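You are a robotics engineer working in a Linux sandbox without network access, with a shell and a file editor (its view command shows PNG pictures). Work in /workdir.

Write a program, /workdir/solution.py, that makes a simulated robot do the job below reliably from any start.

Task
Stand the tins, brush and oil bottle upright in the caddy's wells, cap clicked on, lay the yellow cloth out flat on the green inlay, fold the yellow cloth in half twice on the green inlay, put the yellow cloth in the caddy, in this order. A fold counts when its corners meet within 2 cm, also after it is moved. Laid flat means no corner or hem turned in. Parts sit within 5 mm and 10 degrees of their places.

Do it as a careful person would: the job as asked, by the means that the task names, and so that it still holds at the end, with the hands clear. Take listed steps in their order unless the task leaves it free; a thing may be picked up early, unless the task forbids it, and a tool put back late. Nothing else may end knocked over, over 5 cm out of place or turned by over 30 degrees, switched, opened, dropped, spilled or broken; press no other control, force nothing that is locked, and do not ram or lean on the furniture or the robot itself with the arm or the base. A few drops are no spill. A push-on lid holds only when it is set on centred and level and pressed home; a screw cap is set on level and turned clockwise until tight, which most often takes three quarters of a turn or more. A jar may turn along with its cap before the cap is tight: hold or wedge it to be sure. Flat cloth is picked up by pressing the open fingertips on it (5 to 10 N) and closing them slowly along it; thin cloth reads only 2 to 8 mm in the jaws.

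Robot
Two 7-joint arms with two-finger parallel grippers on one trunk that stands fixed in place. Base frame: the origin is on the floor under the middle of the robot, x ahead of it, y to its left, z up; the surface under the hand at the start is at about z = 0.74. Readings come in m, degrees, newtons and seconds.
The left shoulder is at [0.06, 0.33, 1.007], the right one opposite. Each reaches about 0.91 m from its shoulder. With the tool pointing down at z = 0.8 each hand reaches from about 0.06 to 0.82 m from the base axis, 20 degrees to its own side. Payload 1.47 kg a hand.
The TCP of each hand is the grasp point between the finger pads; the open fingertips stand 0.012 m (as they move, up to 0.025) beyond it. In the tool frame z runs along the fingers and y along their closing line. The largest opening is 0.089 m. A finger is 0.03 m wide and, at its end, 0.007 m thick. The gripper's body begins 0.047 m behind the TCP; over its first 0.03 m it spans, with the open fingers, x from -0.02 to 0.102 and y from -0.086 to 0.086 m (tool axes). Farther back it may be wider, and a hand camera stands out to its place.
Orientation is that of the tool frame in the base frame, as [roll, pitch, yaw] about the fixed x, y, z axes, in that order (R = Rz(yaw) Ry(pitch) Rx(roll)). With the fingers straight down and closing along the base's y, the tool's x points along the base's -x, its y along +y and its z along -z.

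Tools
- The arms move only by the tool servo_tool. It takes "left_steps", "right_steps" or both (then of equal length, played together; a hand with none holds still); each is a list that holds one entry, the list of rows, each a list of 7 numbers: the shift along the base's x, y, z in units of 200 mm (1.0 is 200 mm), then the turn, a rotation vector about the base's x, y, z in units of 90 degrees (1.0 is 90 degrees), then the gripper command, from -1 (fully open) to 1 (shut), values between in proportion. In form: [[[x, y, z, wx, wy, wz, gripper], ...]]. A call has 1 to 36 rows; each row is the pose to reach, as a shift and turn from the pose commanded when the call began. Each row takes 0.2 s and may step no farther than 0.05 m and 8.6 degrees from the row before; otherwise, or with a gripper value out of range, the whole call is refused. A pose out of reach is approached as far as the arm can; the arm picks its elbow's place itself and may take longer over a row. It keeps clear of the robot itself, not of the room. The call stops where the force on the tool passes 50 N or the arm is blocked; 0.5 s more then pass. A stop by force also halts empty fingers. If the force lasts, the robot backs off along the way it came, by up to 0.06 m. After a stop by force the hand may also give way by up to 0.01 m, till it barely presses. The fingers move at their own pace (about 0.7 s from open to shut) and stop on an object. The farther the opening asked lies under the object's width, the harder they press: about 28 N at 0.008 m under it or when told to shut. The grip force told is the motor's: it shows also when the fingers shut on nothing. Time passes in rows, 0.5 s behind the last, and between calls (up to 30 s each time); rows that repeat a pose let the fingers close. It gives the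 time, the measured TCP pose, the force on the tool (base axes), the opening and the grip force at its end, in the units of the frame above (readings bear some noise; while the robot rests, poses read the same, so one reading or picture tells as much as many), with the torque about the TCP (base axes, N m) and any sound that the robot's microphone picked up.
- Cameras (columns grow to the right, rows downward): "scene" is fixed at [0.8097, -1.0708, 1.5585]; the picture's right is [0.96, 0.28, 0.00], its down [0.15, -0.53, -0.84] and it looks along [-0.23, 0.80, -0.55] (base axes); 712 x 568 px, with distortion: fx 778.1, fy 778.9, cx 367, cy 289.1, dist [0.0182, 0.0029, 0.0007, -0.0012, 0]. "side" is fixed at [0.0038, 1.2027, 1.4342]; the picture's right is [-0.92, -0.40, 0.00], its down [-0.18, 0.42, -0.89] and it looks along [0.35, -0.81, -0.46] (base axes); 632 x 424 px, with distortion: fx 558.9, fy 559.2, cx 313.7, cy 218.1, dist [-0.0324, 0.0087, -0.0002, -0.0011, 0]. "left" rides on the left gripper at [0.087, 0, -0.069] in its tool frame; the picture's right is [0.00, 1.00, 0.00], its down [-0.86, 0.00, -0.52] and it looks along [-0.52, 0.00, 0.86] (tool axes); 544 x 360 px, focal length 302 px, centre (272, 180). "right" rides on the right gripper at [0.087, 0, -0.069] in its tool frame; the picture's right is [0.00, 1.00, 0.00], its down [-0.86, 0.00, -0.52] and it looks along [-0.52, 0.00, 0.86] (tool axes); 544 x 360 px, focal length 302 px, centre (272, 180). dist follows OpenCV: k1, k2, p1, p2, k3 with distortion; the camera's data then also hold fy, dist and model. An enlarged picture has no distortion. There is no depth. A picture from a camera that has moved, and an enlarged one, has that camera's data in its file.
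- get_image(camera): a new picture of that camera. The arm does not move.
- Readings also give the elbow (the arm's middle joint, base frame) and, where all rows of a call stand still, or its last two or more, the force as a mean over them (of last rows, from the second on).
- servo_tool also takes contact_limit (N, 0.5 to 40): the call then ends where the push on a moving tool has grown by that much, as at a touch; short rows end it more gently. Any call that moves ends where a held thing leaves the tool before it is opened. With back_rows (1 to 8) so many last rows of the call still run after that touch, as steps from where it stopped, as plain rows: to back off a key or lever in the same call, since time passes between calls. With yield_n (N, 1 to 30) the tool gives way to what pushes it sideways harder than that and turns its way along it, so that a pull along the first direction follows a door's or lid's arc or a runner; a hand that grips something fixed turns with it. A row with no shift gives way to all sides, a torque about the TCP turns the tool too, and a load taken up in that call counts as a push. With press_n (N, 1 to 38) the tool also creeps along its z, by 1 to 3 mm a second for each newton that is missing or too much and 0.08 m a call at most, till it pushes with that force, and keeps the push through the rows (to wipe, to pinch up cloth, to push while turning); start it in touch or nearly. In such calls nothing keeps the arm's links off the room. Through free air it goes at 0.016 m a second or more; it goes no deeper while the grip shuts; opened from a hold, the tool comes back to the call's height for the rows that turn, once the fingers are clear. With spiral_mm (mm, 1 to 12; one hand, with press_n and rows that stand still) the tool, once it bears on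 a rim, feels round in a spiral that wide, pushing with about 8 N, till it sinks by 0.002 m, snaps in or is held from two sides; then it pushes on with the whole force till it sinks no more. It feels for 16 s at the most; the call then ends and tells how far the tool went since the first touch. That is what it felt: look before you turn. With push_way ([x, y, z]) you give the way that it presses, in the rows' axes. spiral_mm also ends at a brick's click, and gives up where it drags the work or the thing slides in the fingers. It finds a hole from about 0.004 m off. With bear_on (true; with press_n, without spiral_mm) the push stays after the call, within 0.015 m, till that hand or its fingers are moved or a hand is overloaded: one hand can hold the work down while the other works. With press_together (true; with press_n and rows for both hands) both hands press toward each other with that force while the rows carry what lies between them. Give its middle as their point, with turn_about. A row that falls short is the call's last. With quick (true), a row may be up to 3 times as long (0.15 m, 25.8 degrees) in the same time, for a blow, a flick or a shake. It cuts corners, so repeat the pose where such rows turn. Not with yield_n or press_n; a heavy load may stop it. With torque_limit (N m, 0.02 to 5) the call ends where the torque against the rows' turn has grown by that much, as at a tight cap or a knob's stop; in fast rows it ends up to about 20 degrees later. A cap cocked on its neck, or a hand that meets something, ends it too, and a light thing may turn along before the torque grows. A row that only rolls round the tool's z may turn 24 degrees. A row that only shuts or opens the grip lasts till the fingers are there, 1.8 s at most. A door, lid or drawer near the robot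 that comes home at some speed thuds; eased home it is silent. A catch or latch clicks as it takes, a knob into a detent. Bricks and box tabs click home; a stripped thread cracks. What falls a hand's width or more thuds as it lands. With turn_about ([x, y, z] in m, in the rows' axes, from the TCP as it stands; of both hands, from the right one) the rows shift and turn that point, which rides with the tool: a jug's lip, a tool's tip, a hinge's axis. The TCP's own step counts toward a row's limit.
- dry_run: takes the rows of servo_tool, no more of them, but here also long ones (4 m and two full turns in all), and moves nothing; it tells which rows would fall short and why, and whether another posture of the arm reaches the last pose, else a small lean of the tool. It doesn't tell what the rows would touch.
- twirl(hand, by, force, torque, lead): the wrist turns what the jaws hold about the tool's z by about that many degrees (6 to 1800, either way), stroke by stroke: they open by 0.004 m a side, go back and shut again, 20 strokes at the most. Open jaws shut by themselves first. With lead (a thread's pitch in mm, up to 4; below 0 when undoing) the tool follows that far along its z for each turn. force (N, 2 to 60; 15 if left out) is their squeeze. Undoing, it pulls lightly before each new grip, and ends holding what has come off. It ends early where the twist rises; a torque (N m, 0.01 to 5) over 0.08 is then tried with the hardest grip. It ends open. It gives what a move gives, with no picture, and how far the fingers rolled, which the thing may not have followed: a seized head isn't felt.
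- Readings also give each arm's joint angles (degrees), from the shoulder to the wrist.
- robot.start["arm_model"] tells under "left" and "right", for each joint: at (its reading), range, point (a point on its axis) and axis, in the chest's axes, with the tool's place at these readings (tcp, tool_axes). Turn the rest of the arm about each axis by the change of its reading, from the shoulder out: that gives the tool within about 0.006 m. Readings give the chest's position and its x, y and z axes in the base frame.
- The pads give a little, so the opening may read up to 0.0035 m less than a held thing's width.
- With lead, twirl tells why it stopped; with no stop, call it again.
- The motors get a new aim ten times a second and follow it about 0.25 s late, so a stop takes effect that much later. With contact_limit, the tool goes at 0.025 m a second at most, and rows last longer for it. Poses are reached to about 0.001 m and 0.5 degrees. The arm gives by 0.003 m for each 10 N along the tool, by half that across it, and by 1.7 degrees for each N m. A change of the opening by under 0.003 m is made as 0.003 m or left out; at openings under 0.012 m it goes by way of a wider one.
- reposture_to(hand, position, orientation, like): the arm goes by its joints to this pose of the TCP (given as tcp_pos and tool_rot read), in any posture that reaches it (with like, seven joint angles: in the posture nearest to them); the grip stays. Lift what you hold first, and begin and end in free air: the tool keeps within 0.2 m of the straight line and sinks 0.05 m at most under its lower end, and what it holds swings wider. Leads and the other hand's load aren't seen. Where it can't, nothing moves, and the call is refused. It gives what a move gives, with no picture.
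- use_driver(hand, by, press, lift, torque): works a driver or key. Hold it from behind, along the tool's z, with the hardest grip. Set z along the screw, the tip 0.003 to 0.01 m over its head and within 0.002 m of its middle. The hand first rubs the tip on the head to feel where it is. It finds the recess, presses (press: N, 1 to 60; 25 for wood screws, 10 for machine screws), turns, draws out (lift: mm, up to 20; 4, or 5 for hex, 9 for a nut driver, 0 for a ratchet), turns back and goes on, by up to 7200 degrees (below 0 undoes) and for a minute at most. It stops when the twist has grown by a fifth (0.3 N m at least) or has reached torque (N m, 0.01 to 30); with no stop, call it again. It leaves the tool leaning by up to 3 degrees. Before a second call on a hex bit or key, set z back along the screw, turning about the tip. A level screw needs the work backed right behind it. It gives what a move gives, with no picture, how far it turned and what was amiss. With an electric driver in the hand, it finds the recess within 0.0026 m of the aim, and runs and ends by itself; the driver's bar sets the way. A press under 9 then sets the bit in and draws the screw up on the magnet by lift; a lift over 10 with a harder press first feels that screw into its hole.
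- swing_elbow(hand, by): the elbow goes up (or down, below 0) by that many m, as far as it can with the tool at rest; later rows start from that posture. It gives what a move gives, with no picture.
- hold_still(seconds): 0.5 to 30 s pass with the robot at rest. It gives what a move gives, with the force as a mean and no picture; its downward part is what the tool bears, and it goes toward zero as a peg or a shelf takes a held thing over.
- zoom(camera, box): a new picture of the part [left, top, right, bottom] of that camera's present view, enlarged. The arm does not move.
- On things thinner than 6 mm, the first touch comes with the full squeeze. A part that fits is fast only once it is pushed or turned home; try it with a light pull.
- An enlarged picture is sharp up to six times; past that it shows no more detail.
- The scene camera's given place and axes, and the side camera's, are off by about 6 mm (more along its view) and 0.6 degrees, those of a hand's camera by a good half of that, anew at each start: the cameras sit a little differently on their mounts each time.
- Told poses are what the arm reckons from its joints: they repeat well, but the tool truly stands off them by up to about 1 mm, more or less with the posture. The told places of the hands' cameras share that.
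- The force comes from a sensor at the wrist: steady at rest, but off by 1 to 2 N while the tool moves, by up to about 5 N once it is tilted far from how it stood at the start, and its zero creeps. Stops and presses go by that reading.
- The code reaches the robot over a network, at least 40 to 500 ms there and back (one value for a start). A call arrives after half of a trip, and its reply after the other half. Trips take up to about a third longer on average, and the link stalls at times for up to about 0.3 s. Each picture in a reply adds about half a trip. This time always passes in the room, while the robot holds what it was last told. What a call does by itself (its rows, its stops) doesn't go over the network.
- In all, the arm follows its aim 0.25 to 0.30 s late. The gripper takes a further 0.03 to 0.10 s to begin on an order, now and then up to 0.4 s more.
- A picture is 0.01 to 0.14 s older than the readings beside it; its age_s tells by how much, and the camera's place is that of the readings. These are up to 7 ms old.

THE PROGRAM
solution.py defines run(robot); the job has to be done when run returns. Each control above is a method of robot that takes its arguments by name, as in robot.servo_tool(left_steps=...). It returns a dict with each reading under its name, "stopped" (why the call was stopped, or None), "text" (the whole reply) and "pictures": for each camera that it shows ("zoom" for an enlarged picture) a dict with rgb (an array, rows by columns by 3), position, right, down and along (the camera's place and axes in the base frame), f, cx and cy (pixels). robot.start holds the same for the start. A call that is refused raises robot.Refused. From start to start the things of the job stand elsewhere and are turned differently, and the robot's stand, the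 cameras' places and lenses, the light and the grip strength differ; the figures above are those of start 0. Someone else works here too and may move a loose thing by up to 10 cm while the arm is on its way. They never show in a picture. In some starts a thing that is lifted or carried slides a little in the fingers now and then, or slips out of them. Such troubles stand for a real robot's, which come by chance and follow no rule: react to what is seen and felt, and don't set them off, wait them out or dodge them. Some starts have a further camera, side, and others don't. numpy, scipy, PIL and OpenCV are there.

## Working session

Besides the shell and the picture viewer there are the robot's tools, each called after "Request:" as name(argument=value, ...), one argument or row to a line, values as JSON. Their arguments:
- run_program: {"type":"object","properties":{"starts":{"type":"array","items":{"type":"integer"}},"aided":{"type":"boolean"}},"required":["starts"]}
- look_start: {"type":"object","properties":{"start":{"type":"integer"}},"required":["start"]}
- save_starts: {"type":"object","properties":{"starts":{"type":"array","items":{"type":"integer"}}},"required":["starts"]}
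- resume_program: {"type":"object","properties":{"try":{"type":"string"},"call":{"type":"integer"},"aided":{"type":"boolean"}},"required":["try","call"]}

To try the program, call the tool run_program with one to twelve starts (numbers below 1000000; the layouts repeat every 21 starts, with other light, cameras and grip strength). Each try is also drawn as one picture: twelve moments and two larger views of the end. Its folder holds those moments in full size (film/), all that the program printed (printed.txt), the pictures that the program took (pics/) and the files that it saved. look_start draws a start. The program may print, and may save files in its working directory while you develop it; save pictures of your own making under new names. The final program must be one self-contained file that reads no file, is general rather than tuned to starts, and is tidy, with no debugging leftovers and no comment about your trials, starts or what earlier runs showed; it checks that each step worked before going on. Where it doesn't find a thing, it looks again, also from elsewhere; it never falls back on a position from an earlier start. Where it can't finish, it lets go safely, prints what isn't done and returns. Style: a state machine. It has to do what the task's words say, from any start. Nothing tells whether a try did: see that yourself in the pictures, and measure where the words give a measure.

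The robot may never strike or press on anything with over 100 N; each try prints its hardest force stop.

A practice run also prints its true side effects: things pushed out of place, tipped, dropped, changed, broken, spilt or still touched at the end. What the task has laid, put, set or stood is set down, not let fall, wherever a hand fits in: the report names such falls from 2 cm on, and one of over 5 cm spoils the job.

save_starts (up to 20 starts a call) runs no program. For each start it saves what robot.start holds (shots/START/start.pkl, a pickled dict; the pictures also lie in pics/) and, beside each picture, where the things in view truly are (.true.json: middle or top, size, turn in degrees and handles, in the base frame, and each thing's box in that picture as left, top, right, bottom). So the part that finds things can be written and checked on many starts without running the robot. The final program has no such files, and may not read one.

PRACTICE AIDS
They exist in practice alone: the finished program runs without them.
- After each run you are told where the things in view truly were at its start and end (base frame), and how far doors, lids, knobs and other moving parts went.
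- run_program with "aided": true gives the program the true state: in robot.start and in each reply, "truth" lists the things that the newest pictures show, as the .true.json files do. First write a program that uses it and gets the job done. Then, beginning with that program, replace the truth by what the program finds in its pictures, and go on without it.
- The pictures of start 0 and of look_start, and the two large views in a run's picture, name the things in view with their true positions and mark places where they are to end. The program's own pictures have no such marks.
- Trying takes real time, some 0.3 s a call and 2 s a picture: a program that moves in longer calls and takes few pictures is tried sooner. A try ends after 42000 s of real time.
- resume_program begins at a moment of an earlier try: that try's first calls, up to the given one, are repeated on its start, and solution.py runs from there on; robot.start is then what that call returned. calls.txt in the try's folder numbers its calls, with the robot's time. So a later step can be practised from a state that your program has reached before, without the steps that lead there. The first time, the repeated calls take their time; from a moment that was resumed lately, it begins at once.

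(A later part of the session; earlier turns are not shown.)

```bash
cd /workdir && cat src/80_folder.py
```

```text
# ----------------------------------------------------------------------------
# Spreading, squaring and folding the cloth, and putting it away
# ----------------------------------------------------------------------------

class Folder(Pincher):
    OFFS = (0, 15, -15, 30, -30, 45, -45, 60, -60, 75, -75)
    HIGH = 0.44
    STRIP = 0.007
    RETAKES = ((-0.003, 0.0, 0.044, 0), (0.003, 0.006, 0.044, 0), (0.0, -0.002, 0.048, 2), (0.0, 0.006, 0.038, 3.5))
    ASLANT = ((0.09, -0.09, 0.47), (0.07, -0.1, 0.4), (0.17, -0.02, 0.19), (0.28, 0.07, 0.05), (0.32, 0.1, 0.02))

    def __init__(self, scout):
        super().__init__(scout)
        self.missed = []
        self.crosswise = False
        self.creased = {"near": False, "far": False}
        self.top = 1

    # Spreading

    @staticmethod
    def corner_pinch(corner, toward):
        """A pinch in a corner that closes square to its side that leads toward another corner."""
        inward = unit(corner.sides.sum(0))
        along, other = sorted(corner.sides, key=lambda side: -side @ unit(toward - corner.tip))
        if corner.sharp > 0.4 and abs(along @ other) < 0.35:
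            return Pinch(corner.tip + 0.016 * along + 0.0105 * other, azimuth(across(along)), 0.043)
        return Pinch(corner.tip + 0.022 * inward, azimuth(inward), 0.046)

    def corner_pairs(self, sheet, wanted):
        """Corners for the left and the right hand, best those near the wanted points,
        else the cloth's own that end a whole short side: [(score, a, b)]."""
        options = []
        corners = [c for c in sheet.corners if c.tip[0] > self.inlay.near - 0.02]
        for a, b in itertools.permutations(corners, 2):
            span, line = norm(a.tip - b.tip), unit(a.tip - b.tip)
            if span > 0.12 and abs(wrap(90 - azimuth(line))) < 115:
                between = b.tip + np.linspace(0.15, 0.85, 8)[:, None] * span * line
                edge = ramp(np.mean([sheet.off_outline(p) for p in between]), 0.018, 0.008) * max(a.sharp, b.sharp)
                ahead = ramp(-(sheet.middle - a.tip) @ across(line), 0.0, 0.05) * ramp(line[1], 0.3, 0.8)
                whole = max(4 * ramp(abs(span - SHORT + 0.002), 0.02, 0.01), 2.5 * ramp(abs(span - LONG), 0.02, 0.01),
                            1.5 * ramp(abs(span - 0.285), 0.07, 0.035))
                score = (1.5 * (a.sharp + b.sharp) + 5 * min(span, 0.3) + edge * (1.5 + 1.2 * ahead + whole)
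                         - 2 * (span > LONG + 0.025) - 4 * (self.crosswise and span > 0.35)
                         - sum(0.8 for p in self.missed for c in (a, b) if norm(p - c.tip) < 0.04)
                         + sum(6 for p in wanted for c in (a, b) if norm(p - c.tip) < 0.04))
                options.append((score, a, b))
        return sorted(options, key=lambda o: -o[0])

    def take_corners(self, sheet, xy, wanted):
        """Pinches the cloth at the best two corners that can be reached and lifted; None if it isn't held."""
        pairs, options = self.corner_pairs(sheet, wanted), []
        for score, a, b in pairs[:30]:
            if len(options) < 8:
                pinches = {"left": self.corner_pinch(a, b.tip), "right": self.corner_pinch(b, a.tip)}
                options += [(score - 0.4 * cost, hold, a, b) for cost, hold in self.holds_for(pinches, xy, self.HIGH, self.OFFS)]
        for score, hold, a, b in sorted(options, key=lambda o: -o[0]):
            if self.approach(hold.poses, hold.lifting(xy, self.HIGH)):
                log('   choose', round(score, 2), round(pairs[0][0], 2), round(hold.line), [(c.tip.round(3).tolist(), round(c.sharp, 2)) for c in (a, b)])  #DBG
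                self.missed += [a.tip, b.tip]
                if self.pinch(hold.poses, 6):
                    return hold
                self.missed = self.missed[:-2] + [c.tip for h, c in zip(HANDS, (a, b)) if not self.holds(h)]
                self.set_down()
                return None
        self.fetch(sheet)
        return None

    def fetch(self, sheet):
        """Draws the cloth toward the near middle of the lane with one hand, so that other corners come in reach."""
        inlay = self.inlay
        goal = np.array([inlay.near + 0.15, inlay.middle(SHORT)])
        inner = sheet.border[::25] + 0.03 * np.array([unit(sheet.middle - p) for p in sheet.border[::25]])
        spots = [p for p in inner if p[0] > inlay.near + 0.01 and all(norm(p - other) > 0.04 for other in self.missed)]
        by = goal - sheet.middle if norm(goal - sheet.middle) > 0.05 else np.array([0.1, 0.0])
        for spot, hand in itertools.product(sorted(spots, key=lambda p: -p @ by)[:12], HANDS):
            for _, q in self.stances(hand, Pinch(spot, azimuth(by), 0.05), 0, self.OFFS)[:1]:
                end = np.maximum(spot + by, (inlay.near + 0.04, inlay.right + 0.04))
                there = {hand: by_tip(hand, at(end, self.room.table + 0.06), q[3], q[4:6])}
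                self.scout.park(*HANDS)
                if self.approach({hand: q}, [there]):
                    self.missed.append(spot)
                    if self.pinch({hand: q}, 8, lift=0.05):
                        self.carry([there], step=0.03)
                    return self.set_down([hand])
        raise Trouble("no part of the cloth can be reached")

    def drape(self, hold, y, low, end):
        """Lowers the hanging cloth before the table's edge and draws it along the line y onto the inlay,
        as far as x = end or until nothing trails."""
        near = self.inlay.near
        limit = near + 0.2
        while limit < near + LONG + 0.03 and self.wrists_clear(hold.at((limit + 0.005, y), 0.003)):
            limit += 0.005
        before, last = near - 0.06, min(near + LONG - 0.012, limit - 0.03)
        end = min(end, last)
        log('   DRAPE', round(end - near, 3), round(limit - near, 3))  #DBG
        self.carry([hold.at((before, y), self.HIGH)] + [hold.at((before, y), low)] * 3)
        self.carry([hold.at((before + share * (end - before), y), height)
                    for share, height in ((0.35, 0.6 * low), (0.75, 0.045), (0.95, 0.025))], step=0.03)
        while end < last and self.trails():
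            end = min(end + 0.06, last)
            self.carry([hold.at((end - 0.015, y), 0.025)], step=0.02)
        self.carry([self.lowered(hold.at((end, y), 0.0), 0.004)], step=0.02)
        logcloth2(self, 'laid')  #DBG
        self.let_go(HANDS, self.room.table + 0.003, (min(0.04, limit - end), 0))
        self.missed = []

    def spread(self, sheet, wanted=()):
        """Lifts the cloth by two corners, pulls it taut and lays it out."""
        arms, inlay = self.arms, self.inlay
        aloft = np.array([inlay.near + 0.06, inlay.middle(SHORT)])
        hold = self.take_corners(sheet, aloft, wanted)
        if hold is None:
            return
        creased, self.creased = self.creased, dict.fromkeys(self.creased, False)
        turned_over = (sheet.middle - hold.middle) @ heading(hold.line - 90) > 0.05
        self.carry(hold.lifting(aloft, self.HIGH))
        arms.move({h: [moved(arms.pose(h), (0, SIDE[h] * max(0.02, 0.48 - hold.span) / 2, 0))] for h in HANDS},
                  step=0.02, contact_limit=3)
        hold = Hold({h: arms.pose(h) for h in HANDS}, self.room.table)
        log('   TAUT', round(hold.span, 4), arms.force('left'), arms.force('right'))  #DBG
        by_its_end = sheet.nearly_open and abs(hold.span - 0.265) < 0.035
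        low, length = (0.3, LONG) if by_its_end else (0.16, 0.23)
        ends = ("far", "near") if turned_over else ("near", "far")
        self.creased = {end: by_its_end and creased[was] for end, was in zip(("near", "far"), ends)}
        y = inlay.middle(min(hold.span, LONG - 0.03) + 0.025)
        self.crosswise, hold.span = hold.span > 0.34, min(hold.span - 0.005, 0.33)
        hold.straighten((inlay.near + 0.1, y), 0.1)
        self.carry([hold.at((aloft[0], y), self.HIGH)])
        self.drape(hold, y, low, inlay.near + length)

    def unhem(self, sheet):
        """Spreads the cloth by the long side whose hem stands up; pinched and pulled taut, that is bent back."""
        aside = np.argmax(self.rises(sheet, 0.3))
        self.spread(sheet, [sheet.point(0, aside), sheet.point(1, aside)])

    def peel(self, hand, q):
        """Pinches lightly, anew if need be, until the jaws have the top layer alone; failing that, more layers."""
        for opening, force, thickest in ((0.03, 4, 0.003), (0.027, 4, 0.003), (0.034, 3, 0.003), (0.04, 7, 0.02)):
            if self.pinch({hand: moved(q, opening=opening)}, force, lift=0.012) and self.arms.width(hand) < thickest:
                return True
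            self.arms.shift(hand, opening=0.03)
        return False

    def shake_out(self, sheet):
        """Lifts the cloth by the top layer at one corner, so that its folds fall open, and lays it out aslant.
        As only one hand has it, it stays over the table."""
        inlay, table = self.inlay, self.room.table
        y = inlay.middle(SHORT)
        self.scout.park(*HANDS)
        self.crosswise = False
        self.creased = dict.fromkeys(self.creased, False)
        for corner in sorted(sheet.corners, key=lambda c: norm(c.tip - (inlay.near, inlay.right))
                             + sum(norm(p - c.tip) < 0.04 for p in self.missed)):
            inward = unit(corner.sides.sum(0))
            pinch = Pinch(corner.tip + 0.038 * inward, azimuth(inward), 0.04)
            for hand in sorted(HANDS, key=lambda h: -SIDE[h] * y) * int(pinch.point[0] > inlay.near):
                tips = [at(pinch.point, table + 0.2)] + [(inlay.near + ahead, y + SIDE[hand] * aside, table + height)
                                                        for ahead, aside, height in self.ASLANT]
                for _, q in self.stances(hand, pinch, 0, self.OFFS)[:2]:
                    way = [{hand: by_tip(hand, np.array(tip), q[3])} for tip in tips]
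                    if self.approach({hand: q}, way):
                        self.missed.append(corner.tip)
                        if self.peel(hand, q):
                            self.carry(way[:2])
                            self.carry(way[2:] + [self.lowered(way[-1], 0.004)], step=0.03)
                            self.let_go([hand], table + 0.003, 0.025 * unit((1, SIDE[hand])))
                            self.missed = []
                        return
        self.fetch(sheet)

    # Shifting it with the fingertips

    def touch(self, spots, ways, force):
        """Presses the shut fingertips on the cloth at spots from which they can slide on by ways, both given by hand.
        Returns the reading that stands for the force, or None if they cannot get there."""
        ends = {}
        for h, spot in spots.items():
            out, level = outward(h, spot), self.floor(spot)
            ends[h] = resting(h, by_tip(h, at(spot + ways[h], level), out + wrap(azimuth(ways[h]) - out, 180)), level)
        poses = {h: moved(q, at(-ways[h], 0)) for h, q in ends.items()}
        return self.press(poses, force) if self.wrists_clear(ends) and self.approach(poses, [ends]) else None

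    def slide(self, ways, reading):
        """Slides the pressing fingertips by ways and lifts them."""
        arms = self.arms
        arms.move({h: [moved(arms.pose(h), at(way, 0))] * 3 for h, way in ways.items()},
                  step=max(0.002, *(norm(way) / 10 for way in ways.values())), press_n=reading, push_way=DOWN)
        arms.move({h: [moved(arms.pose(h), 0.04 * UP)] for h in ways})

    def draw(self, choices, ways, force):
        """Draws the cloth by ways with the fingertips, at the first choice of spots that they can get to."""
        for spots in choices:
            reading = self.touch(spots, ways, force)
            if reading:
                return self.slide(ways, reading)

    def settle(self, sheet):
        """Draws the cloth by its far end till all of it is on the inlay."""
        near, right, left = self.inlay.overhang(sheet.border)
        ends = {h: sheet.border[np.argmax(sheet.border @ (1, SIDE[h]))] for h in HANDS}
        by = np.array([0.07 if near > 0.018 else max(near + 0.008, 0.004), max(right + 0.006, 0) - max(left + 0.006, 0)])
        log('   SETTLE', by.round(4))  #DBG
        self.draw([{h: end + inset * unit(sheet.middle - end) for h, end in ends.items()} for inset in np.arange(0.035, 0.13, 0.015)],
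                  {h: by for h in HANDS}, 6)

    def square(self, sheet):
        """Pulls the shorter diagonal of the flat cloth out, so that its corners stand square."""
        choices = [{h: sheet.point(far if SIDE[h] * sheet.skew < 0 else 0.08, 0.5 + 0.42 * SIDE[h]) for h in HANDS}
                   for far in (0.92, 0.88, 0.84)]
        pull = unit(choices[0]["left"] - choices[0]["right"]) * (0.0055 + abs(sheet.skew) / 1.1)
        log('   SQUARE', round(sheet.skew * 1000, 1))  #DBG
        self.draw(choices, {h: SIDE[h] * pull / 2 for h in HANDS}, 7)

    # Folding

    @staticmethod
    def line_pinches(left, right, open_end=None):
        return {h: Pinch(point, azimuth(across(left - right)), 0.044, SIDE[h] * unit(right - left) if h == open_end else None)
                for h, point in zip(HANDS, (left, right))}

    def crease(self, sheet):
        """Creases the near half of the flat cloth along its middle, and draws it flat again. Once the cloth is
        turned over and folded, this half lies under the other, out of the fingers' reach, and bends where it was creased."""
        near_end, middle = sheet.point(0, 0.5), sheet.point(0.5, 0.5)
        line = unit(middle - near_end)
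        points = (near_end + 0.018 * line, middle - 0.04 * line)
        options = [option for order in (1, -1) for option in self.holds_for(self.line_pinches(*points[::order]), np.mean(points, 0), 0.02)]
        for _, hold in sorted(options, key=lambda o: o[0]):
            if self.approach(hold.poses):
                reading = self.nip(hold.poses, 5.5)
                self.creased["near"] = all(map(self.holds, HANDS))
                logcloth2(self, 'creased')  #DBG
                return self.unpinch(hold.poses, reading)
        raise Trouble("the line to be creased cannot be reached")

    def take_line(self, left, right, force, xy, height, open_end=None):
        """Pinches up the cloth at two points and lifts it to over xy, so that it hangs in halves from the line
        through them; None if it isn't held. Where it lies doubled, with an open end at one hand, both layers have
        to be squeezed: the pinch is made anew while the jaws have one alone, or a pleat props them apart."""
        aside, pinches = unit(across(left - right)), self.line_pinches(left, right, open_end)

        def single():
            return open_end and self.arms.width(open_end) < 0.00305

        for _, hold in self.holds_for(pinches, xy, height) + self.holds_for(self.line_pinches(left, right), xy, height):
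            if self.approach(hold.poses, hold.lifting(xy, height)):
                log('   FOLD line', round(hold.line, 1), hold.middle.round(4), round(hold.span, 4))  #DBG
                poses, reading = hold.poses, self.nip(hold.poses, force)
                for shift, deeper, opening, more in self.RETAKES:
                    if single() or open_end and self.arms.width(open_end) > 0.0075:
                        self.unpinch(poses, reading)
                        logcloth2(self, 'unpinched')  #DBG
                        poses = {h: moved(q, at(shift * aside + deeper * pinches[open_end].inward, 0), opening=opening)
                                 for h, q in hold.poses.items()}
                        reading = self.nip(poses, force + more)
                if single():
                    return self.unpinch(poses, reading)
                if not self.lift(HANDS, 0.015):
                    return self.set_down()
                logcloth2(self, 'pinched')  #DBG
                self.carry([hold.at(hold.middle, height, hold.line)] + hold.lifting(xy, height)[1:], step=0.025)
                return hold
        raise Trouble("the line to be folded along cannot be reached")

    def fold_first(self, sheet, force):
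        """Folds the cloth across its length and draws it over the table's edge onto the inlay, the fold ahead.
        The lower half is left a trifle longer, so that a pinch at the open end takes both layers."""
        near, y = self.inlay.near, self.inlay.middle(SHORT)
        left, right = (sheet.point(0, aside) + unit(sheet.point(1, aside) - sheet.point(0, aside))
                       * ((LONG + sheet.length(aside)) / 4 + 0.001 - self.STRIP / 2) for aside in (1, 0))
        inset = 0.018 * unit(left - right)
        hold = self.take_line(left - inset, right + inset, force, np.array([near - 0.06, y]), 0.214)
        if hold:
            self.carry([hold.at((near - 0.06, y), 0.124)] * 3, step=0.025)
            way = [hold.at((near + x, y), height) for x, height in ((0.037, 0.074), (0.164, 0.025), (0.214, 0.015))]
            self.carry(way + [self.lowered(way[-1], 0.008)], step=0.02)
            self.let_go(HANDS, self.room.table + 0.012, (0.02, 0))

    def fold_second(self, sheet, top, force):
        """Folds the cloth across its width in the same way, with its left (1) or right (-1) half on top.
        The fold is left round, to be taken by later."""
        near, y, self.top = self.inlay.near, self.inlay.right + 0.23, top
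        far_end, near_end = sheet.point(1, 0.5), sheet.point(0, 0.5)
        line = unit(far_end - near_end)
        points = (far_end - 0.04 * line, near_end + 0.0115 * line)[::self.top]
        hold = self.take_line(*points, force, np.array([near - 0.01, y]), 0.16, HANDS[self.top > 0])
        if hold:
            for height in (0.16, 0.05):
                self.carry([hold.at((near - 0.09, y), height, back=15)] * 2, step=0.025)
            way = [hold.at((near + x, y), height, back=15) for x, height in ((0.01, 0.036), (0.094, 0.025), (0.145, 0.02))]
            self.carry(way + [self.lowered(way[-1], 0.008)], step=0.02)
            logcloth2(self, 'laid')  #DBG
            self.let_go(HANDS, self.room.table + 0.01)

    def press_corners(self, sheet):
        """Presses down the four corners of the twice folded cloth."""
        hand = "right" if self.top > 0 else "left"
        corner = sheet.point(0, (1 + SIDE[hand]) / 2)
        inward = unit(unit(sheet.point(1, (1 + SIDE[hand]) / 2) - corner) + unit(sheet.point(0, 0.5) - corner))
        self.scout.park(*(h for h in HANDS if h != hand))
        self.draw([{hand: corner + 0.02 * inward}], {hand: -1e-4 * inward}, 6)

    # Putting it away

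    def view_tray(self):
        view = self.scout.view_of("right", self.room.caddy.tray(), 0.36)
        if view is None:
            raise Trouble("the right hand cannot look into the tray")
        return view

    def towing(self, start, way):
        """The way from a point into the tray for a cloth that trails toward `way`: [(tip, turn of the cloth)]."""
        caddy = self.room.caddy
        gate, end, inward = caddy.point(0, 0.15)[:2], caddy.point(0, -0.03)[:2], heading(caddy.yaw - 90)
        a, b, c, d = start, start - 0.07 * way, gate - 0.65 * norm(gate - start) * inward, gate
        t = np.linspace(0, 1, 21)[1:, None]
        path = np.vstack([(1 - t) ** 3 * a + 3 * t * (1 - t) ** 2 * b + 3 * t ** 2 * (1 - t) * c + t ** 3 * d,
                          np.linspace(gate, end, 13)[1:]])
        found, trail = [], way
        for last, point in zip([start, *path], path):
            trail = unit(last + 0.07 * trail - point)
            height = np.interp((end - point) @ inward, (0, 0.004, 0.028, 0.09, 0.18, 0.25), (0.016, 0.025, 0.06, 0.07, 0.06, 0.025))
            found.append((at(point, self.room.table + height), wrap(azimuth(trail) - azimuth(way))))
        return found

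    def stow(self, sheet, bite, force, choosy):
        """Takes the folded cloth by the middle of its last fold and tows it over the caddy's side into the tray.
        Tells whether it was taken; if choosy, only with all layers and no pleat between the jaws."""
        spine, way = sheet.spine
        pinch = Pinch(spine + (bite - 0.01) / 2 * way, azimuth(way), bite + 0.01)
        path = self.towing(spine + bite * way, way)
        for _, q in self.stances("right", pinch, path[-1][1])[:6]:
            stations = [{"right": by_tip("right", tip, q[3] + turn, (1 - k / len(path)) * q[4:6])} for k, (tip, turn) in enumerate(path)]
            if self.approach({"right": q}, stations[2::3] + stations[-1:]):
                self.scoop("right", q, way, force)
                if not self.holds("right") or choosy and not 0.0033 < self.arms.width("right") < 0.007:
                    self.set_down(["right"])
                    return False
                logcloth2(self, 'laid')  #DBG
                self.carry(stations, step=0.02)
                logcloth2(self, 'laid')  #DBG
                self.let_go(["right"], self.room.caddy.tray()[2] + 0.01)
                return True
        raise Trouble("the folded cloth cannot be reached")

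    def in_tray(self):
        """The cloth as it is seen in the caddy, if all of it lies in the tray, and how far its top layer stands back."""
        caddy, view = self.room.caddy, self.view_tray()
        level = caddy.tray()[2] + 0.004
        sheet = Sheet.find([view], Plan(caddy.top[:2] - 0.25, caddy.top[:2] + 0.3, 0.001), level)
        logsheet(self, sheet, [view], 'tray')  #DBG
        if sheet and sheet.whole and all(caddy.over_tray(at(p + 0.05 * (sheet.middle - p), 0)) for p in sheet.border[::10]):
            return sheet, sheet.ledge(view, level, self.top < 0)
        return None, 0.0

    def smooth(self, sheet, ledge, force):
        """Strokes the top layer of the cloth in the tray out toward the open side, where its corner stands back."""
        corner, along, inward = sheet.left_corner(self.top < 0)
        log('   SMOOTH', round(ledge * 1000, 1), force)  #DBG
        self.draw([{"right": corner + run * along + (ledge + 0.025) * inward} for run in (0.028, 0.045, 0.07)],
                  {"right": (0.002 - ledge) * inward}, force)
```

```bash
cd /workdir && cat src/65_stower.py src/60_grips.py
```

```text
# ----------------------------------------------------------------------------
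# Finding, taking and putting the parts with the right hand
# ----------------------------------------------------------------------------

class Stower:
    def __init__(self, scout):
        self.scout, self.arms, self.eyes, self.room = scout, scout.arms, scout.eyes, scout.room
        self.route = None

    def close_up(self, view, shape, place):
        return self.eyes.zoom("right", view, place[0] + (shape.rims(place) - place[0]) * (1 + 0.024 / shape.length))

    def survey(self, wanted):
        """Looks over the table from more and more places until the wanted part is made out;
        failing that, the likeliest place is kept for a close look."""
        room = self.room
        views, doubtful, loose = [], [], [shape for shape in PARTS if shape not in room.stowed]
        for k in range(len(Scout.LOOKOUTS)):
            view = self.scout.lookout(k)
            if view and not views and not self.scout.caddy_stands(view):
                self.scout.measure_caddy()
            views = views[-1:] + [view] if view else views
            if view is None or len(views) < 2:
                continue
            for shape in list(loose):
                found = sorted(((likeness - room.doubt(shape, place[0]), place)
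                                for likeness, place in self.candidates(shape, views) if likeness > 0.3), key=lambda f: -f[0])
                log('   survey', k, shape.name, [(round(f[0], 2), np.round(f[1][0], 3).tolist()) for f in found[:1]])  #DBG
                if found and found[0][0] > 0.5:
                    room.places[shape] = found[0][1]
                    loose.remove(shape)
                else:
                    room.places.pop(shape, None)
                    doubtful += found[:1] * (shape is wanted)
            if wanted not in loose:
                return
        if not doubtful:
            raise Trouble(f"the {wanted.name} was not found")
        room.places[wanted] = max(doubtful, key=lambda f: f[0])[1]

    def candidates(self, shape, views):
        """Places where the part may be, best first, but for those in another part or in the dark of an empty well."""
        room, goal = self.room, self.room.goal(shape)
        wells = [room.caddy.well(owner) for owner in Caddy.WELLS if owner not in room.stowed] if shape is CAP else []
        found = [(likeness, place) for likeness, place in room.search(shape, views)
                 if all(other.distance(p, place[0]) > 0 for other, p in room.places.items() if other is not shape)
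                 and all(norm((well - place[0])[:2]) > 0.012 for well in wells)]
        if shape is CAP and BOTTLE in room.stowed:
            found.append((min(CAP.likeness(view, goal[0][None], UP)[0] for view in views), goal))
        return sorted(found, key=lambda f: -f[0])

    def locate(self, shape, slants):
        """Measures a part's place from close above; False if it is not about where it was last seen."""
        guess = self.room.places[shape][0]
        for _ in range(2):
            view = self.scout.view_of("right", guess, 0.23, slants)
            found = self.candidates(shape, [view]) if view else []
            if not found or found[0][0] < 0.4:
                return False
            best, (centre, _) = max(found, key=lambda f: f[0] - 0.5 * norm(f[1][0] - guess))
            if norm((centre - guess)[:2]) < 0.035:
                break
            guess = centre
        found = [f for f in found if f[0] > best - 0.35 and norm(f[1][0] - centre) < 0.045]
        close = self.eyes.zoom("right", view, centre + (shape.length / 2 + 0.018) * np.vstack([np.eye(3), -np.eye(3)]))
        fits = [(*shape.fit(place, [close], above=self.hidden_below(place)), likeness) for likeness, place in found]
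        place, share, likeness = max(fits, key=lambda f: f[1] + 0.4 * f[2])
        log('   locate', shape.name, np.round(place[0], 4), np.round(place[1], 2), round(share, 2), round(likeness, 2)); logtruth(shape, place)  #DBG
        if share < (0.2 if likeness > 0.95 and standing(place[1]) else 0.5):
            return False
        self.room.places[shape] = self.open_end_down(place, close) if shape is CAP else place
        return self.others_in_place(view, shape)

    def hidden_below(self, place):
        caddy = self.room.caddy
        in_block = (np.abs(caddy.local(place[0])[:2]) < caddy.HALF).all() and not caddy.over_tray(place[0])
        return caddy.top[2] if in_block else 0.0

    def others_in_place(self, view, shape):
        """Whether the taller loose parts that the picture shows are still where they were."""
        return all(other.likeness(view, centre[None], axis)[0] > 0.15
                   for other, (centre, axis) in self.room.places.items()
                   if other is not shape and other not in self.room.stowed and other.half_height(axis) > 0.012
                   and view.sees(other.rims((centre, axis))).all())

    def open_end_down(self, place, top_view):
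        """The cap's place with its axis from the open end to the closed one, found by looking into its ends."""
        centre, axis = place

        def hollowness(view, end):
            (middle, way), share = CAP.fit((centre, -end), [view], RESTING, 0.003)
            face, light = middle - way * CAP.length / 2, view.rgb.astype(np.float32).mean(-1) + 2
            inner, rim = (np.median(view.sample(light, face + ring((0, 0, 0), r, 24)[0] @ frame_about(way).T))
                          for r in (0.004, 0.0077))
            log('   hollow', np.round(end, 2), round(inner / rim, 2), round(share, 2))  #DBG
            return (0.75 - inner / rim) * (share > 0.4)

        if standing(axis):
            return centre, -UP if hollowness(top_view, UP) > 0 else UP
        evidence = 0.5 * (CAP.fit(place, [top_view])[1] - CAP.fit((centre, -axis), [top_view])[1])
        log('   chamfer', round(evidence, 2))  #DBG
        for sign in (1, -1) if evidence > 0 else (-1, 1):
            end = -sign * axis
            view = abs(evidence) < 0.3 and self.scout.view_of("right", centre, 0.25, (55, 45),
                                                              azimuth(end) + np.array([0, 20, -20]))
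            if view:
                evidence += sign * hollowness(self.close_up(view, CAP, place), end)
        return centre, axis if evidence > 0 else -axis

    def plan(self, shape):
        """Whether there is a way for the part to its goal, or first into the tray, lying or standing so that it can go on."""
        room, start, goal = self.room, self.room.places[shape], self.room.goal(shape)
        planner = Planner(room, shape)

        def route_to(place, mouth):
            for _, width, take, put in planner.grips(start, place)[:10]:
                way = planner.way(start, moved(take, opening=width), moved(put, opening=width), mouth)
                if way and self.arms.can_follow({"right": [way[0], take] + way + [put]}):
                    return Route(width, take, way, put, start, place)
            return None

        route = route_to(goal, room.goal(BOTTLE)[0][2] + BOTTLE.length / 2 if shape is CAP else room.caddy.top[2])
        if route is None:
            for place in planner.stopovers(start, goal)[:6]:
                route = route or route_to(place, room.caddy.top[2])
        route and log('   route', shape.name, 'take', np.round(route.take, 3).tolist(), 'put', np.round(route.put, 3).tolist(), 'way z', [round(float(q[2]), 3) for q in route.way], np.round(route.goal[1], 2))  #DBG
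        self.route = route
        return route is not None

    def nudge(self, shape):
        """Draws a part that cannot be taken where it lies toward more room, with the shut fingertips on top of it."""
        room, arms, (centre, axis) = self.room, self.arms, self.room.places[shape]
        top, options = centre + shape.half_height(axis) * UP, []
        bearing = max(range(0, 360, 15), key=lambda a: room.clearance(centre + at(0.03 * heading(a), 0.03), without=shape)
                      + 0.3 * (room.caddy.over_tray(centre + at(0.04 * heading(a), 0)) == room.caddy.over_tray(centre)))
        way = at(heading(bearing), 0)
        for face, lean in itertools.product(range(-135, 136, 15), (0, 12, 24)):
            q = by_tip("right", top, face, -lean * way[:2])
            q = moved(q, UP * (top[2] - lowest(q)))
            gap = min(room.clearance(*hand_spheres(moved(q, by)), without=shape) for by in (0 * UP, 0.03 * UP, 0.022 * way))
            options += [(strain("right", q) + lean / 20 - 200 * min(gap, 0.01), q)] * (gap > 0.002)
        if shape.half_height(axis) > 0.025 or not options:
            raise Trouble(f"no way was found to carry the {shape.name}")
        q = min(options, key=lambda o: o[0])[1]
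        log('   NUDGE', bearing, q.round(3))  #DBG
        self.scout.travel({"right": moved(q, 0.012 * UP)})
        arms.move({"right": [moved(q, -0.004 * UP)]}, step=0.003, contact_limit=2.5)
        arms.move({"right": [moved(arms.pose("right"), 0.022 * way)]}, step=0.003)
        arms.shift("right", 0.04 * UP, step=0.01)

    def holds(self):
        return (self.route is not None and self.arms.opening["right"] < self.route.width
                and -0.005 < self.arms.width("right") - self.route.width < 0.004)

    def pick(self, shape):
        """Takes the part after a last look at it; returns its place in the tool's axes."""
        arms, route = self.arms, self.route
        top = shape.rims(route.start)[:, 2].max()
        self.scout.travel({"right": moved(route.take, UP * (top + 0.016 - lowest(route.take)))})
        close = self.close_up(self.eyes.look("right"), shape, route.start)
        place, share = shape.fit(route.start, [close], above=self.hidden_below(route.start))
        off = at((place[0] - route.start[0])[:2], 0)
        log('   hover', np.round(off * 1000, 1), round(np.degrees(np.arccos(min(1, place[1] @ route.start[1]))), 1), round(share, 2))  #DBG
        if share < (0.4 if norm(off) < 0.003 else 0.6) or place[1] @ route.start[1] < 0.99:
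            raise Trouble(f"the {shape.name} has moved")
        off *= 0.5 if norm(off) < 0.0025 else 1
        take = moved(route.take, off)
        arms.move({"right": [moved(arms.pose("right"), off), take]}, step=0.005, contact_limit=5)
        if arms.pose("right")[2] > take[2] + 0.003:
            raise Trouble(f"the fingers met something at the {shape.name}")
        arms.move({"right": [moved(take, opening=route.width - 0.008)] * 2})
        if not self.holds():
            raise Trouble(f"the jaws missed the {shape.name}")
        del self.room.places[shape]
        frame = arms.frame("right")
        return (route.start[0] + off - arms.read("right", "tcp_pos")) @ frame, route.start[1] @ frame

    def carry(self, shape):
        way = [moved(q, opening=self.arms.opening["right"]) for q in self.route.way]
        self.arms.go({"right": way[:1] * 2 + way[1:]}, step=0.025, turn=6)
        if not self.holds():
            raise Trouble(f"the {shape.name} has slipped out")

    def held_place(self, held):
        frame = self.arms.frame("right")
        return self.arms.read("right", "tcp_pos") + frame @ held[0], frame @ held[1]

    def regard_held(self, shape, held):
        """The part's place in the tool's axes as the camera shows it now."""
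        frame, place = self.arms.frame("right"), self.held_place(held)
        close = self.close_up(self.eyes.look("right"), shape, place)
        seen, share = shape.fit(place, [close], (0.004, 0.0002, 0.006, 0.002, 0.12, 0.002), 0.008, frame)
        shift, tilt = seen[0] - place[0], np.degrees(np.arccos(min(1, seen[1] @ place[1])))
        log('   held', np.round(shift @ frame * 1000, 1), round(tilt, 1), round(share, 2)); logtruth(shape, place); logtruth(shape, seen)  #DBG
        if share < 0.5 or (norm(shift) < 0.002 and tilt < 3):
            return held
        return (seen[0] - self.arms.read("right", "tcp_pos")) @ frame, seen[1] @ frame

    def pose_for(self, held, goal):
        """The pose near the present one that has the held part at the goal."""
        now, (_, axis) = self.arms.pose("right"), self.held_place(held)
        frame = turning(np.cross(axis, goal[1])) @ self.arms.frame("right")
        face, lean = face_and_lean(frame, now[3])
        return pose(goal[0] - frame @ held[0], face, lean, now[6])

    def lower(self, put):
        """Goes down to a pose until the part bears; returns how far above the pose it came to rest."""
        arms = self.arms
        arms.move({"right": [moved(put, z=arms.pose("right")[2])]}, step=0.005)
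        arms.move({"right": [moved(put, -0.0015 * UP)]}, step=0.004, contact_limit=4)
        return arms.pose("right")[2] - put[2]

    def put(self, shape, held, goal):
        """Lowers the held part onto the goal; a broad one feels its way into its well if it lands on the rim."""
        arms, put, in_tray = self.arms, self.pose_for(held, goal), self.room.caddy.over_tray(goal[0])
        short = self.lower(put)
        log('   put short', round(short * 1000, 1))  #DBG
        for width in (4, 7) if shape.hold.width > 0.02 and not in_tray else ():
            if short > 0.009 and self.holds():
                arms.move({"right": [arms.pose("right")] * 2}, press_n=8, push_way=[0, 0, -1], spiral_mm=width)
                if arms.pose("right")[2] - put[2] < short - 0.0015:
                    self.lower(moved(arms.pose("right"), z=put[2]))
                short = arms.pose("right")[2] - put[2]
                log('   spiral short', round(short * 1000, 1))  #DBG
        if not self.holds():
            raise Trouble(f"the {shape.name} has slipped out")
        if short > (0.018 if in_tray else 0.009):
            raise Trouble(f"the {shape.name} does not go home")
        self.let_go()
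        self.room.places[shape] = goal

    def let_go(self):
        """Opens the jaws a little and draws them straight up."""
        arms = self.arms
        here = moved(arms.pose("right"), opening=max(arms.opening["right"], arms.width("right") + 0.012))
        arms.move({"right": [here, here]})
        self.route = None
        arms.go({"right": [moved(here, 0.012 * UP), moved(here, UP * max(0.02, self.room.table + 0.11 - lowest(here)))]},
                step=0.02)

    def put_back(self):
        """Takes what the hand holds back the way it came, and sets it down where it was taken."""
        now = self.arms.pose("right")
        way = [moved(q, 0.008 * UP, opening=now[6]) for q in self.route.way]
        nearest = min(range(len(way)), key=lambda k: norm((way[k] - now)[:2]))
        self.arms.go({"right": [moved(now, z=max(now[2], way[nearest][2]))] + way[nearest::-1]}, step=0.025, turn=6)
        self.lower(moved(self.route.take, -0.004 * UP, opening=now[6]))
        self.let_go()

    def is_home(self, shape, slants=(35, 20, -25)):
        """Looks whether the part stands upright at its goal, with the caddy where it was."""
        goal = self.room.goal(shape)
        view = self.scout.view_of("right", goal[0], 0.24, slants)
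        if view is None:
            return False
        spread = (0.003, 0.003, 0.003 if shape is CAP else 0.0005, 0.05, 0.05, 0.05)
        (centre, axis), share = shape.fit(goal, [self.close_up(view, shape, goal)], spread, above=self.hidden_below(goal))
        log('   CHECK', np.round((centre - goal[0]) * 1000, 1), np.round(axis, 3), share); logtruth(shape, (centre, axis))  #DBG
        return (share > 0.5 and norm(centre - goal[0]) < 0.0045 and axis[2] > np.cos(np.radians(8))
                and self.scout.caddy_stands(view, 0.3, 0.005))

    def press_cap(self):
        """Presses the cap with the shut fingertips, harder and harder, until it is heard to snap."""
        arms, top = self.arms, self.room.goal(CAP)[0] + UP * CAP.length / 2
        over = by_tip("right", top + 0.015 * UP, 0.0)
        self.scout.travel({"right": over})
        if not arms.move({"right": [moved(over, -0.022 * UP)]}, step=0.003, contact_limit=3):
            raise Trouble("the fingers did not meet the cap")
        before = arms.snaps
        for force in (10, 19, 28, 38, 38):
            if arms.snaps == before:
                eased = moved(arms.pose("right"), at(np.clip(0.0005 * arms.force("right")[:2], -0.003, 0.003), 0))
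                arms.move({"right": [eased] * 6}, press_n=force, push_way=[0, 0, -1])
        arms.shift("right", 0.05 * UP)
        return arms.snaps > before


# ----------------------------------------------------------------------------
# Planning how a part is taken, carried and put
# ----------------------------------------------------------------------------

# A grip's style: the height on the part where the fingers end, their angle from its axis, the camera's side,
# the width between the jaws, whether they take the part by its ends, and how far off the middle of their pads.
Style = collections.namedtuple("Style", "height angle flip width by_ends off")
Route = collections.namedtuple("Route", "width take way put start goal")


def grip_pose(shape, place, style, side, margin):
    """The right hand's pose that holds the shape; side is the direction from its axis toward the hand."""
    centre, axis = place
    c, s = heading(style.angle)
    z, x = -c * axis - s * side, s * axis - c * side
    past = PAD if s < 0.01 else min(shape.hold.width / 2 - 0.0015, 0.012)
    if style.by_ends:
        x = np.cross(axis, z)
        tip = centre - past * side
    else:
        tip = centre + (style.height - shape.length / 2) * axis - past * side - PAD * np.sign(90 - style.angle) * x
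    tip, x = tip + style.off * x, style.flip * x
    return pose_of("right", tip - tip_length(style.width) * z, np.stack([x, np.cross(z, x), z], 1), style.width + margin)


class Planner:
    """Ways to move one part in the room as it is now."""

    def __init__(self, room, shape):
        self.room, self.shape = room, shape
        self.known = {}

    def clearance(self, centres, radii=0.0):
        return self.room.clearance(centres, radii, without=self.shape)

    def stances(self, place, style, margins):
        """The poses of a style that are in reach and clear of the room, with their costs, cheapest first."""
        key = (*place[0], *place[1], *style, *margins)
        if key in self.known:
        axis, found = place[1], []
        for side in [at(heading(a), 0) for a in range(0, 360, 15)] if standing(axis) else [UP]:
            for rank, margin in enumerate(margins):
                q = grip_pose(self.shape, place, style, unit(side - (side @ axis) * axis), margin)
                cost = strain("right", q) + strain("right", moved(q, 0.05 * UP))
                if norm(q[4:6]) > 75 or cost == np.inf or self.clearance(*wrist_spheres("right", q)) < 0:
                    break
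                centres, radii = hand_spheres(q)
                near = self.clearance(centres + np.array([0.006, 0.02, 0.04])[:, None, None] * UP, radii)
                if near > 0.003 and self.clearance(centres, radii) > 0.0005:
                    found.append((cost + 0.5 * rank + 200 * max(0, 0.007 - near), q))
                    if near > 0.007:
                        break
        self.known[key] = sorted(found, key=lambda f: f[0])[:8]

    def grips(self, start, goal):
        """Pairs of poses that take the part at the start and put it at the goal, with costs, cheapest first."""
        hold, length, found = self.shape.hold, self.shape.length, []
        holds = [(hold.top, 0), (hold.across, 90), (length - hold.top, 180)]
        if self.room.caddy.over_tray(start[0]):
            holds += [(hold.aslant, a) for a in (33, 38, 43, 48)] + [(length - max(hold.aslant, 0.0215), a) for a in (135, 140)]
        cramped = self.clearance(self.shape.rims(start) + 0.015 * UP) < 0.0145
        offs = (0, 0.006, -0.006, 0.0115, -0.0115) if cramped else (0,)
        styles = [Style(*how, flip, hold.width, False, off) for how in holds for flip in (1, -1) for off in offs]
        if length < 0.05 and not standing(start[1]) and not standing(goal[1]):
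            styles += [Style(0, 90, flip, length, True, off) for flip in (1, -1) for off in offs]
        for style in styles:
            takes = self.stances(start, style, (0.022, 0.013, 0.008))
            puts = self.stances(goal, style, (0.012,)) if takes else []
            awkward = style.by_ends + 150 * abs(style.off)
            found += [(a + b + awkward + norm(take[3:6] - put[3:6]) / 200 + abs(take[3]) / 400, style.width, take, put)
                      for (a, take), (b, put) in itertools.product(takes, puts)]
        return sorted(found, key=lambda f: f[0])

    def way(self, start, take, put, mouth):
        """The lowest clear way from above the pose `take` to above `put`, where the part's foot is over `mouth`.
        It leaves the part room to slide a little in the fingers."""
        held = (self.shape.rims(start) - take[:3]) @ axes(take)

        def lifted(q, foot):
            return moved(q, UP * max(0.01, foot - (q[:3] + held @ axes(q).T)[:, 2].min()))

        def gap(q):
            return self.clearance(q[:3] + held @ axes(q).T)

        def clear(a, b, least):
            count = int(max(norm(a[:3] - b[:3]) / 0.008, norm(a[3:6] - b[3:6]) / 6)) + 2
            return all(gap(q) > least and self.clearance(*hand_spheres(q)) > 0.0065 for q in np.linspace(a, b, count))

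        aside = at(across(unit(put[:2] - take[:2])), 0)
        for extra, roomy in itertools.product((0, 0.017, 0.037, 0.06, 0.08), (0.015, 0.0)):
            level = self.room.caddy.top[2] + 0.018 + extra
            first, last = lifted(take, level), lifted(put, max(level, mouth + 0.012))
            least = max(0.0065, min(roomy, gap(first) - 0.001, gap(last) - 0.001))
            if not (clear(first, first, least) and clear(last, last, least)):
                continue
            if clear(first, last, least):
                return [first, last]
            for off, share in itertools.product((0, 0.05, -0.05, 0.1, -0.1), (0.7, 0.4, 1.0, 0.0)):
                via = moved(first + share * (last - first), off * aside, z=last[2] if share > 0.5 else None)
                if in_reach("right", via) and clear(first, via, least) and clear(via, last, least):
                    return [first, via, via, last]
        return None

    def stopovers(self, start, goal):
        """Places in the tray that the part can be brought to, first those from which it goes on best,
        then those from which a broad one can at least be stood up in the tray."""
        shape, found = self.shape, []
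        broad, upright = shape.hold.width > 0.02, (self.room.caddy.tray() + shape.half_height(UP) * UP, UP)
        ways = [shape.lying(yaw) for yaw in range(0, 360, 30)] + [UP] * broad
        if (start[1][2] < -0.7 or shape is CAP and start[1][2] > 0.7) and not self.room.caddy.over_tray(start[0]):
            ways.append(start[1])
        for x, axis in itertools.product((-0.06, 0.0, 0.06), ways):
            place = (self.room.caddy.tray(x) + shape.half_height(axis) * UP, axis)
            other = norm(place[0] - start[0]) > 0.03 or axis @ start[1] < 0.95
            there = other and self.clearance(shape.rims(place) + 0.02 * UP) > 0.012 and self.grips(start, place)
            if there:
                onward = self.grips(place, goal)
                rising = broad and not onward and not standing(axis) and self.grips(place, upright)
                rest = 2 * onward[0][0] if onward else 25 + 2 * rising[0][0] if rising else 50
                found.append((there[0][0] + rest + abs(x), place))
        return [place for _, place in sorted(found, key=lambda f: f[0])]
```

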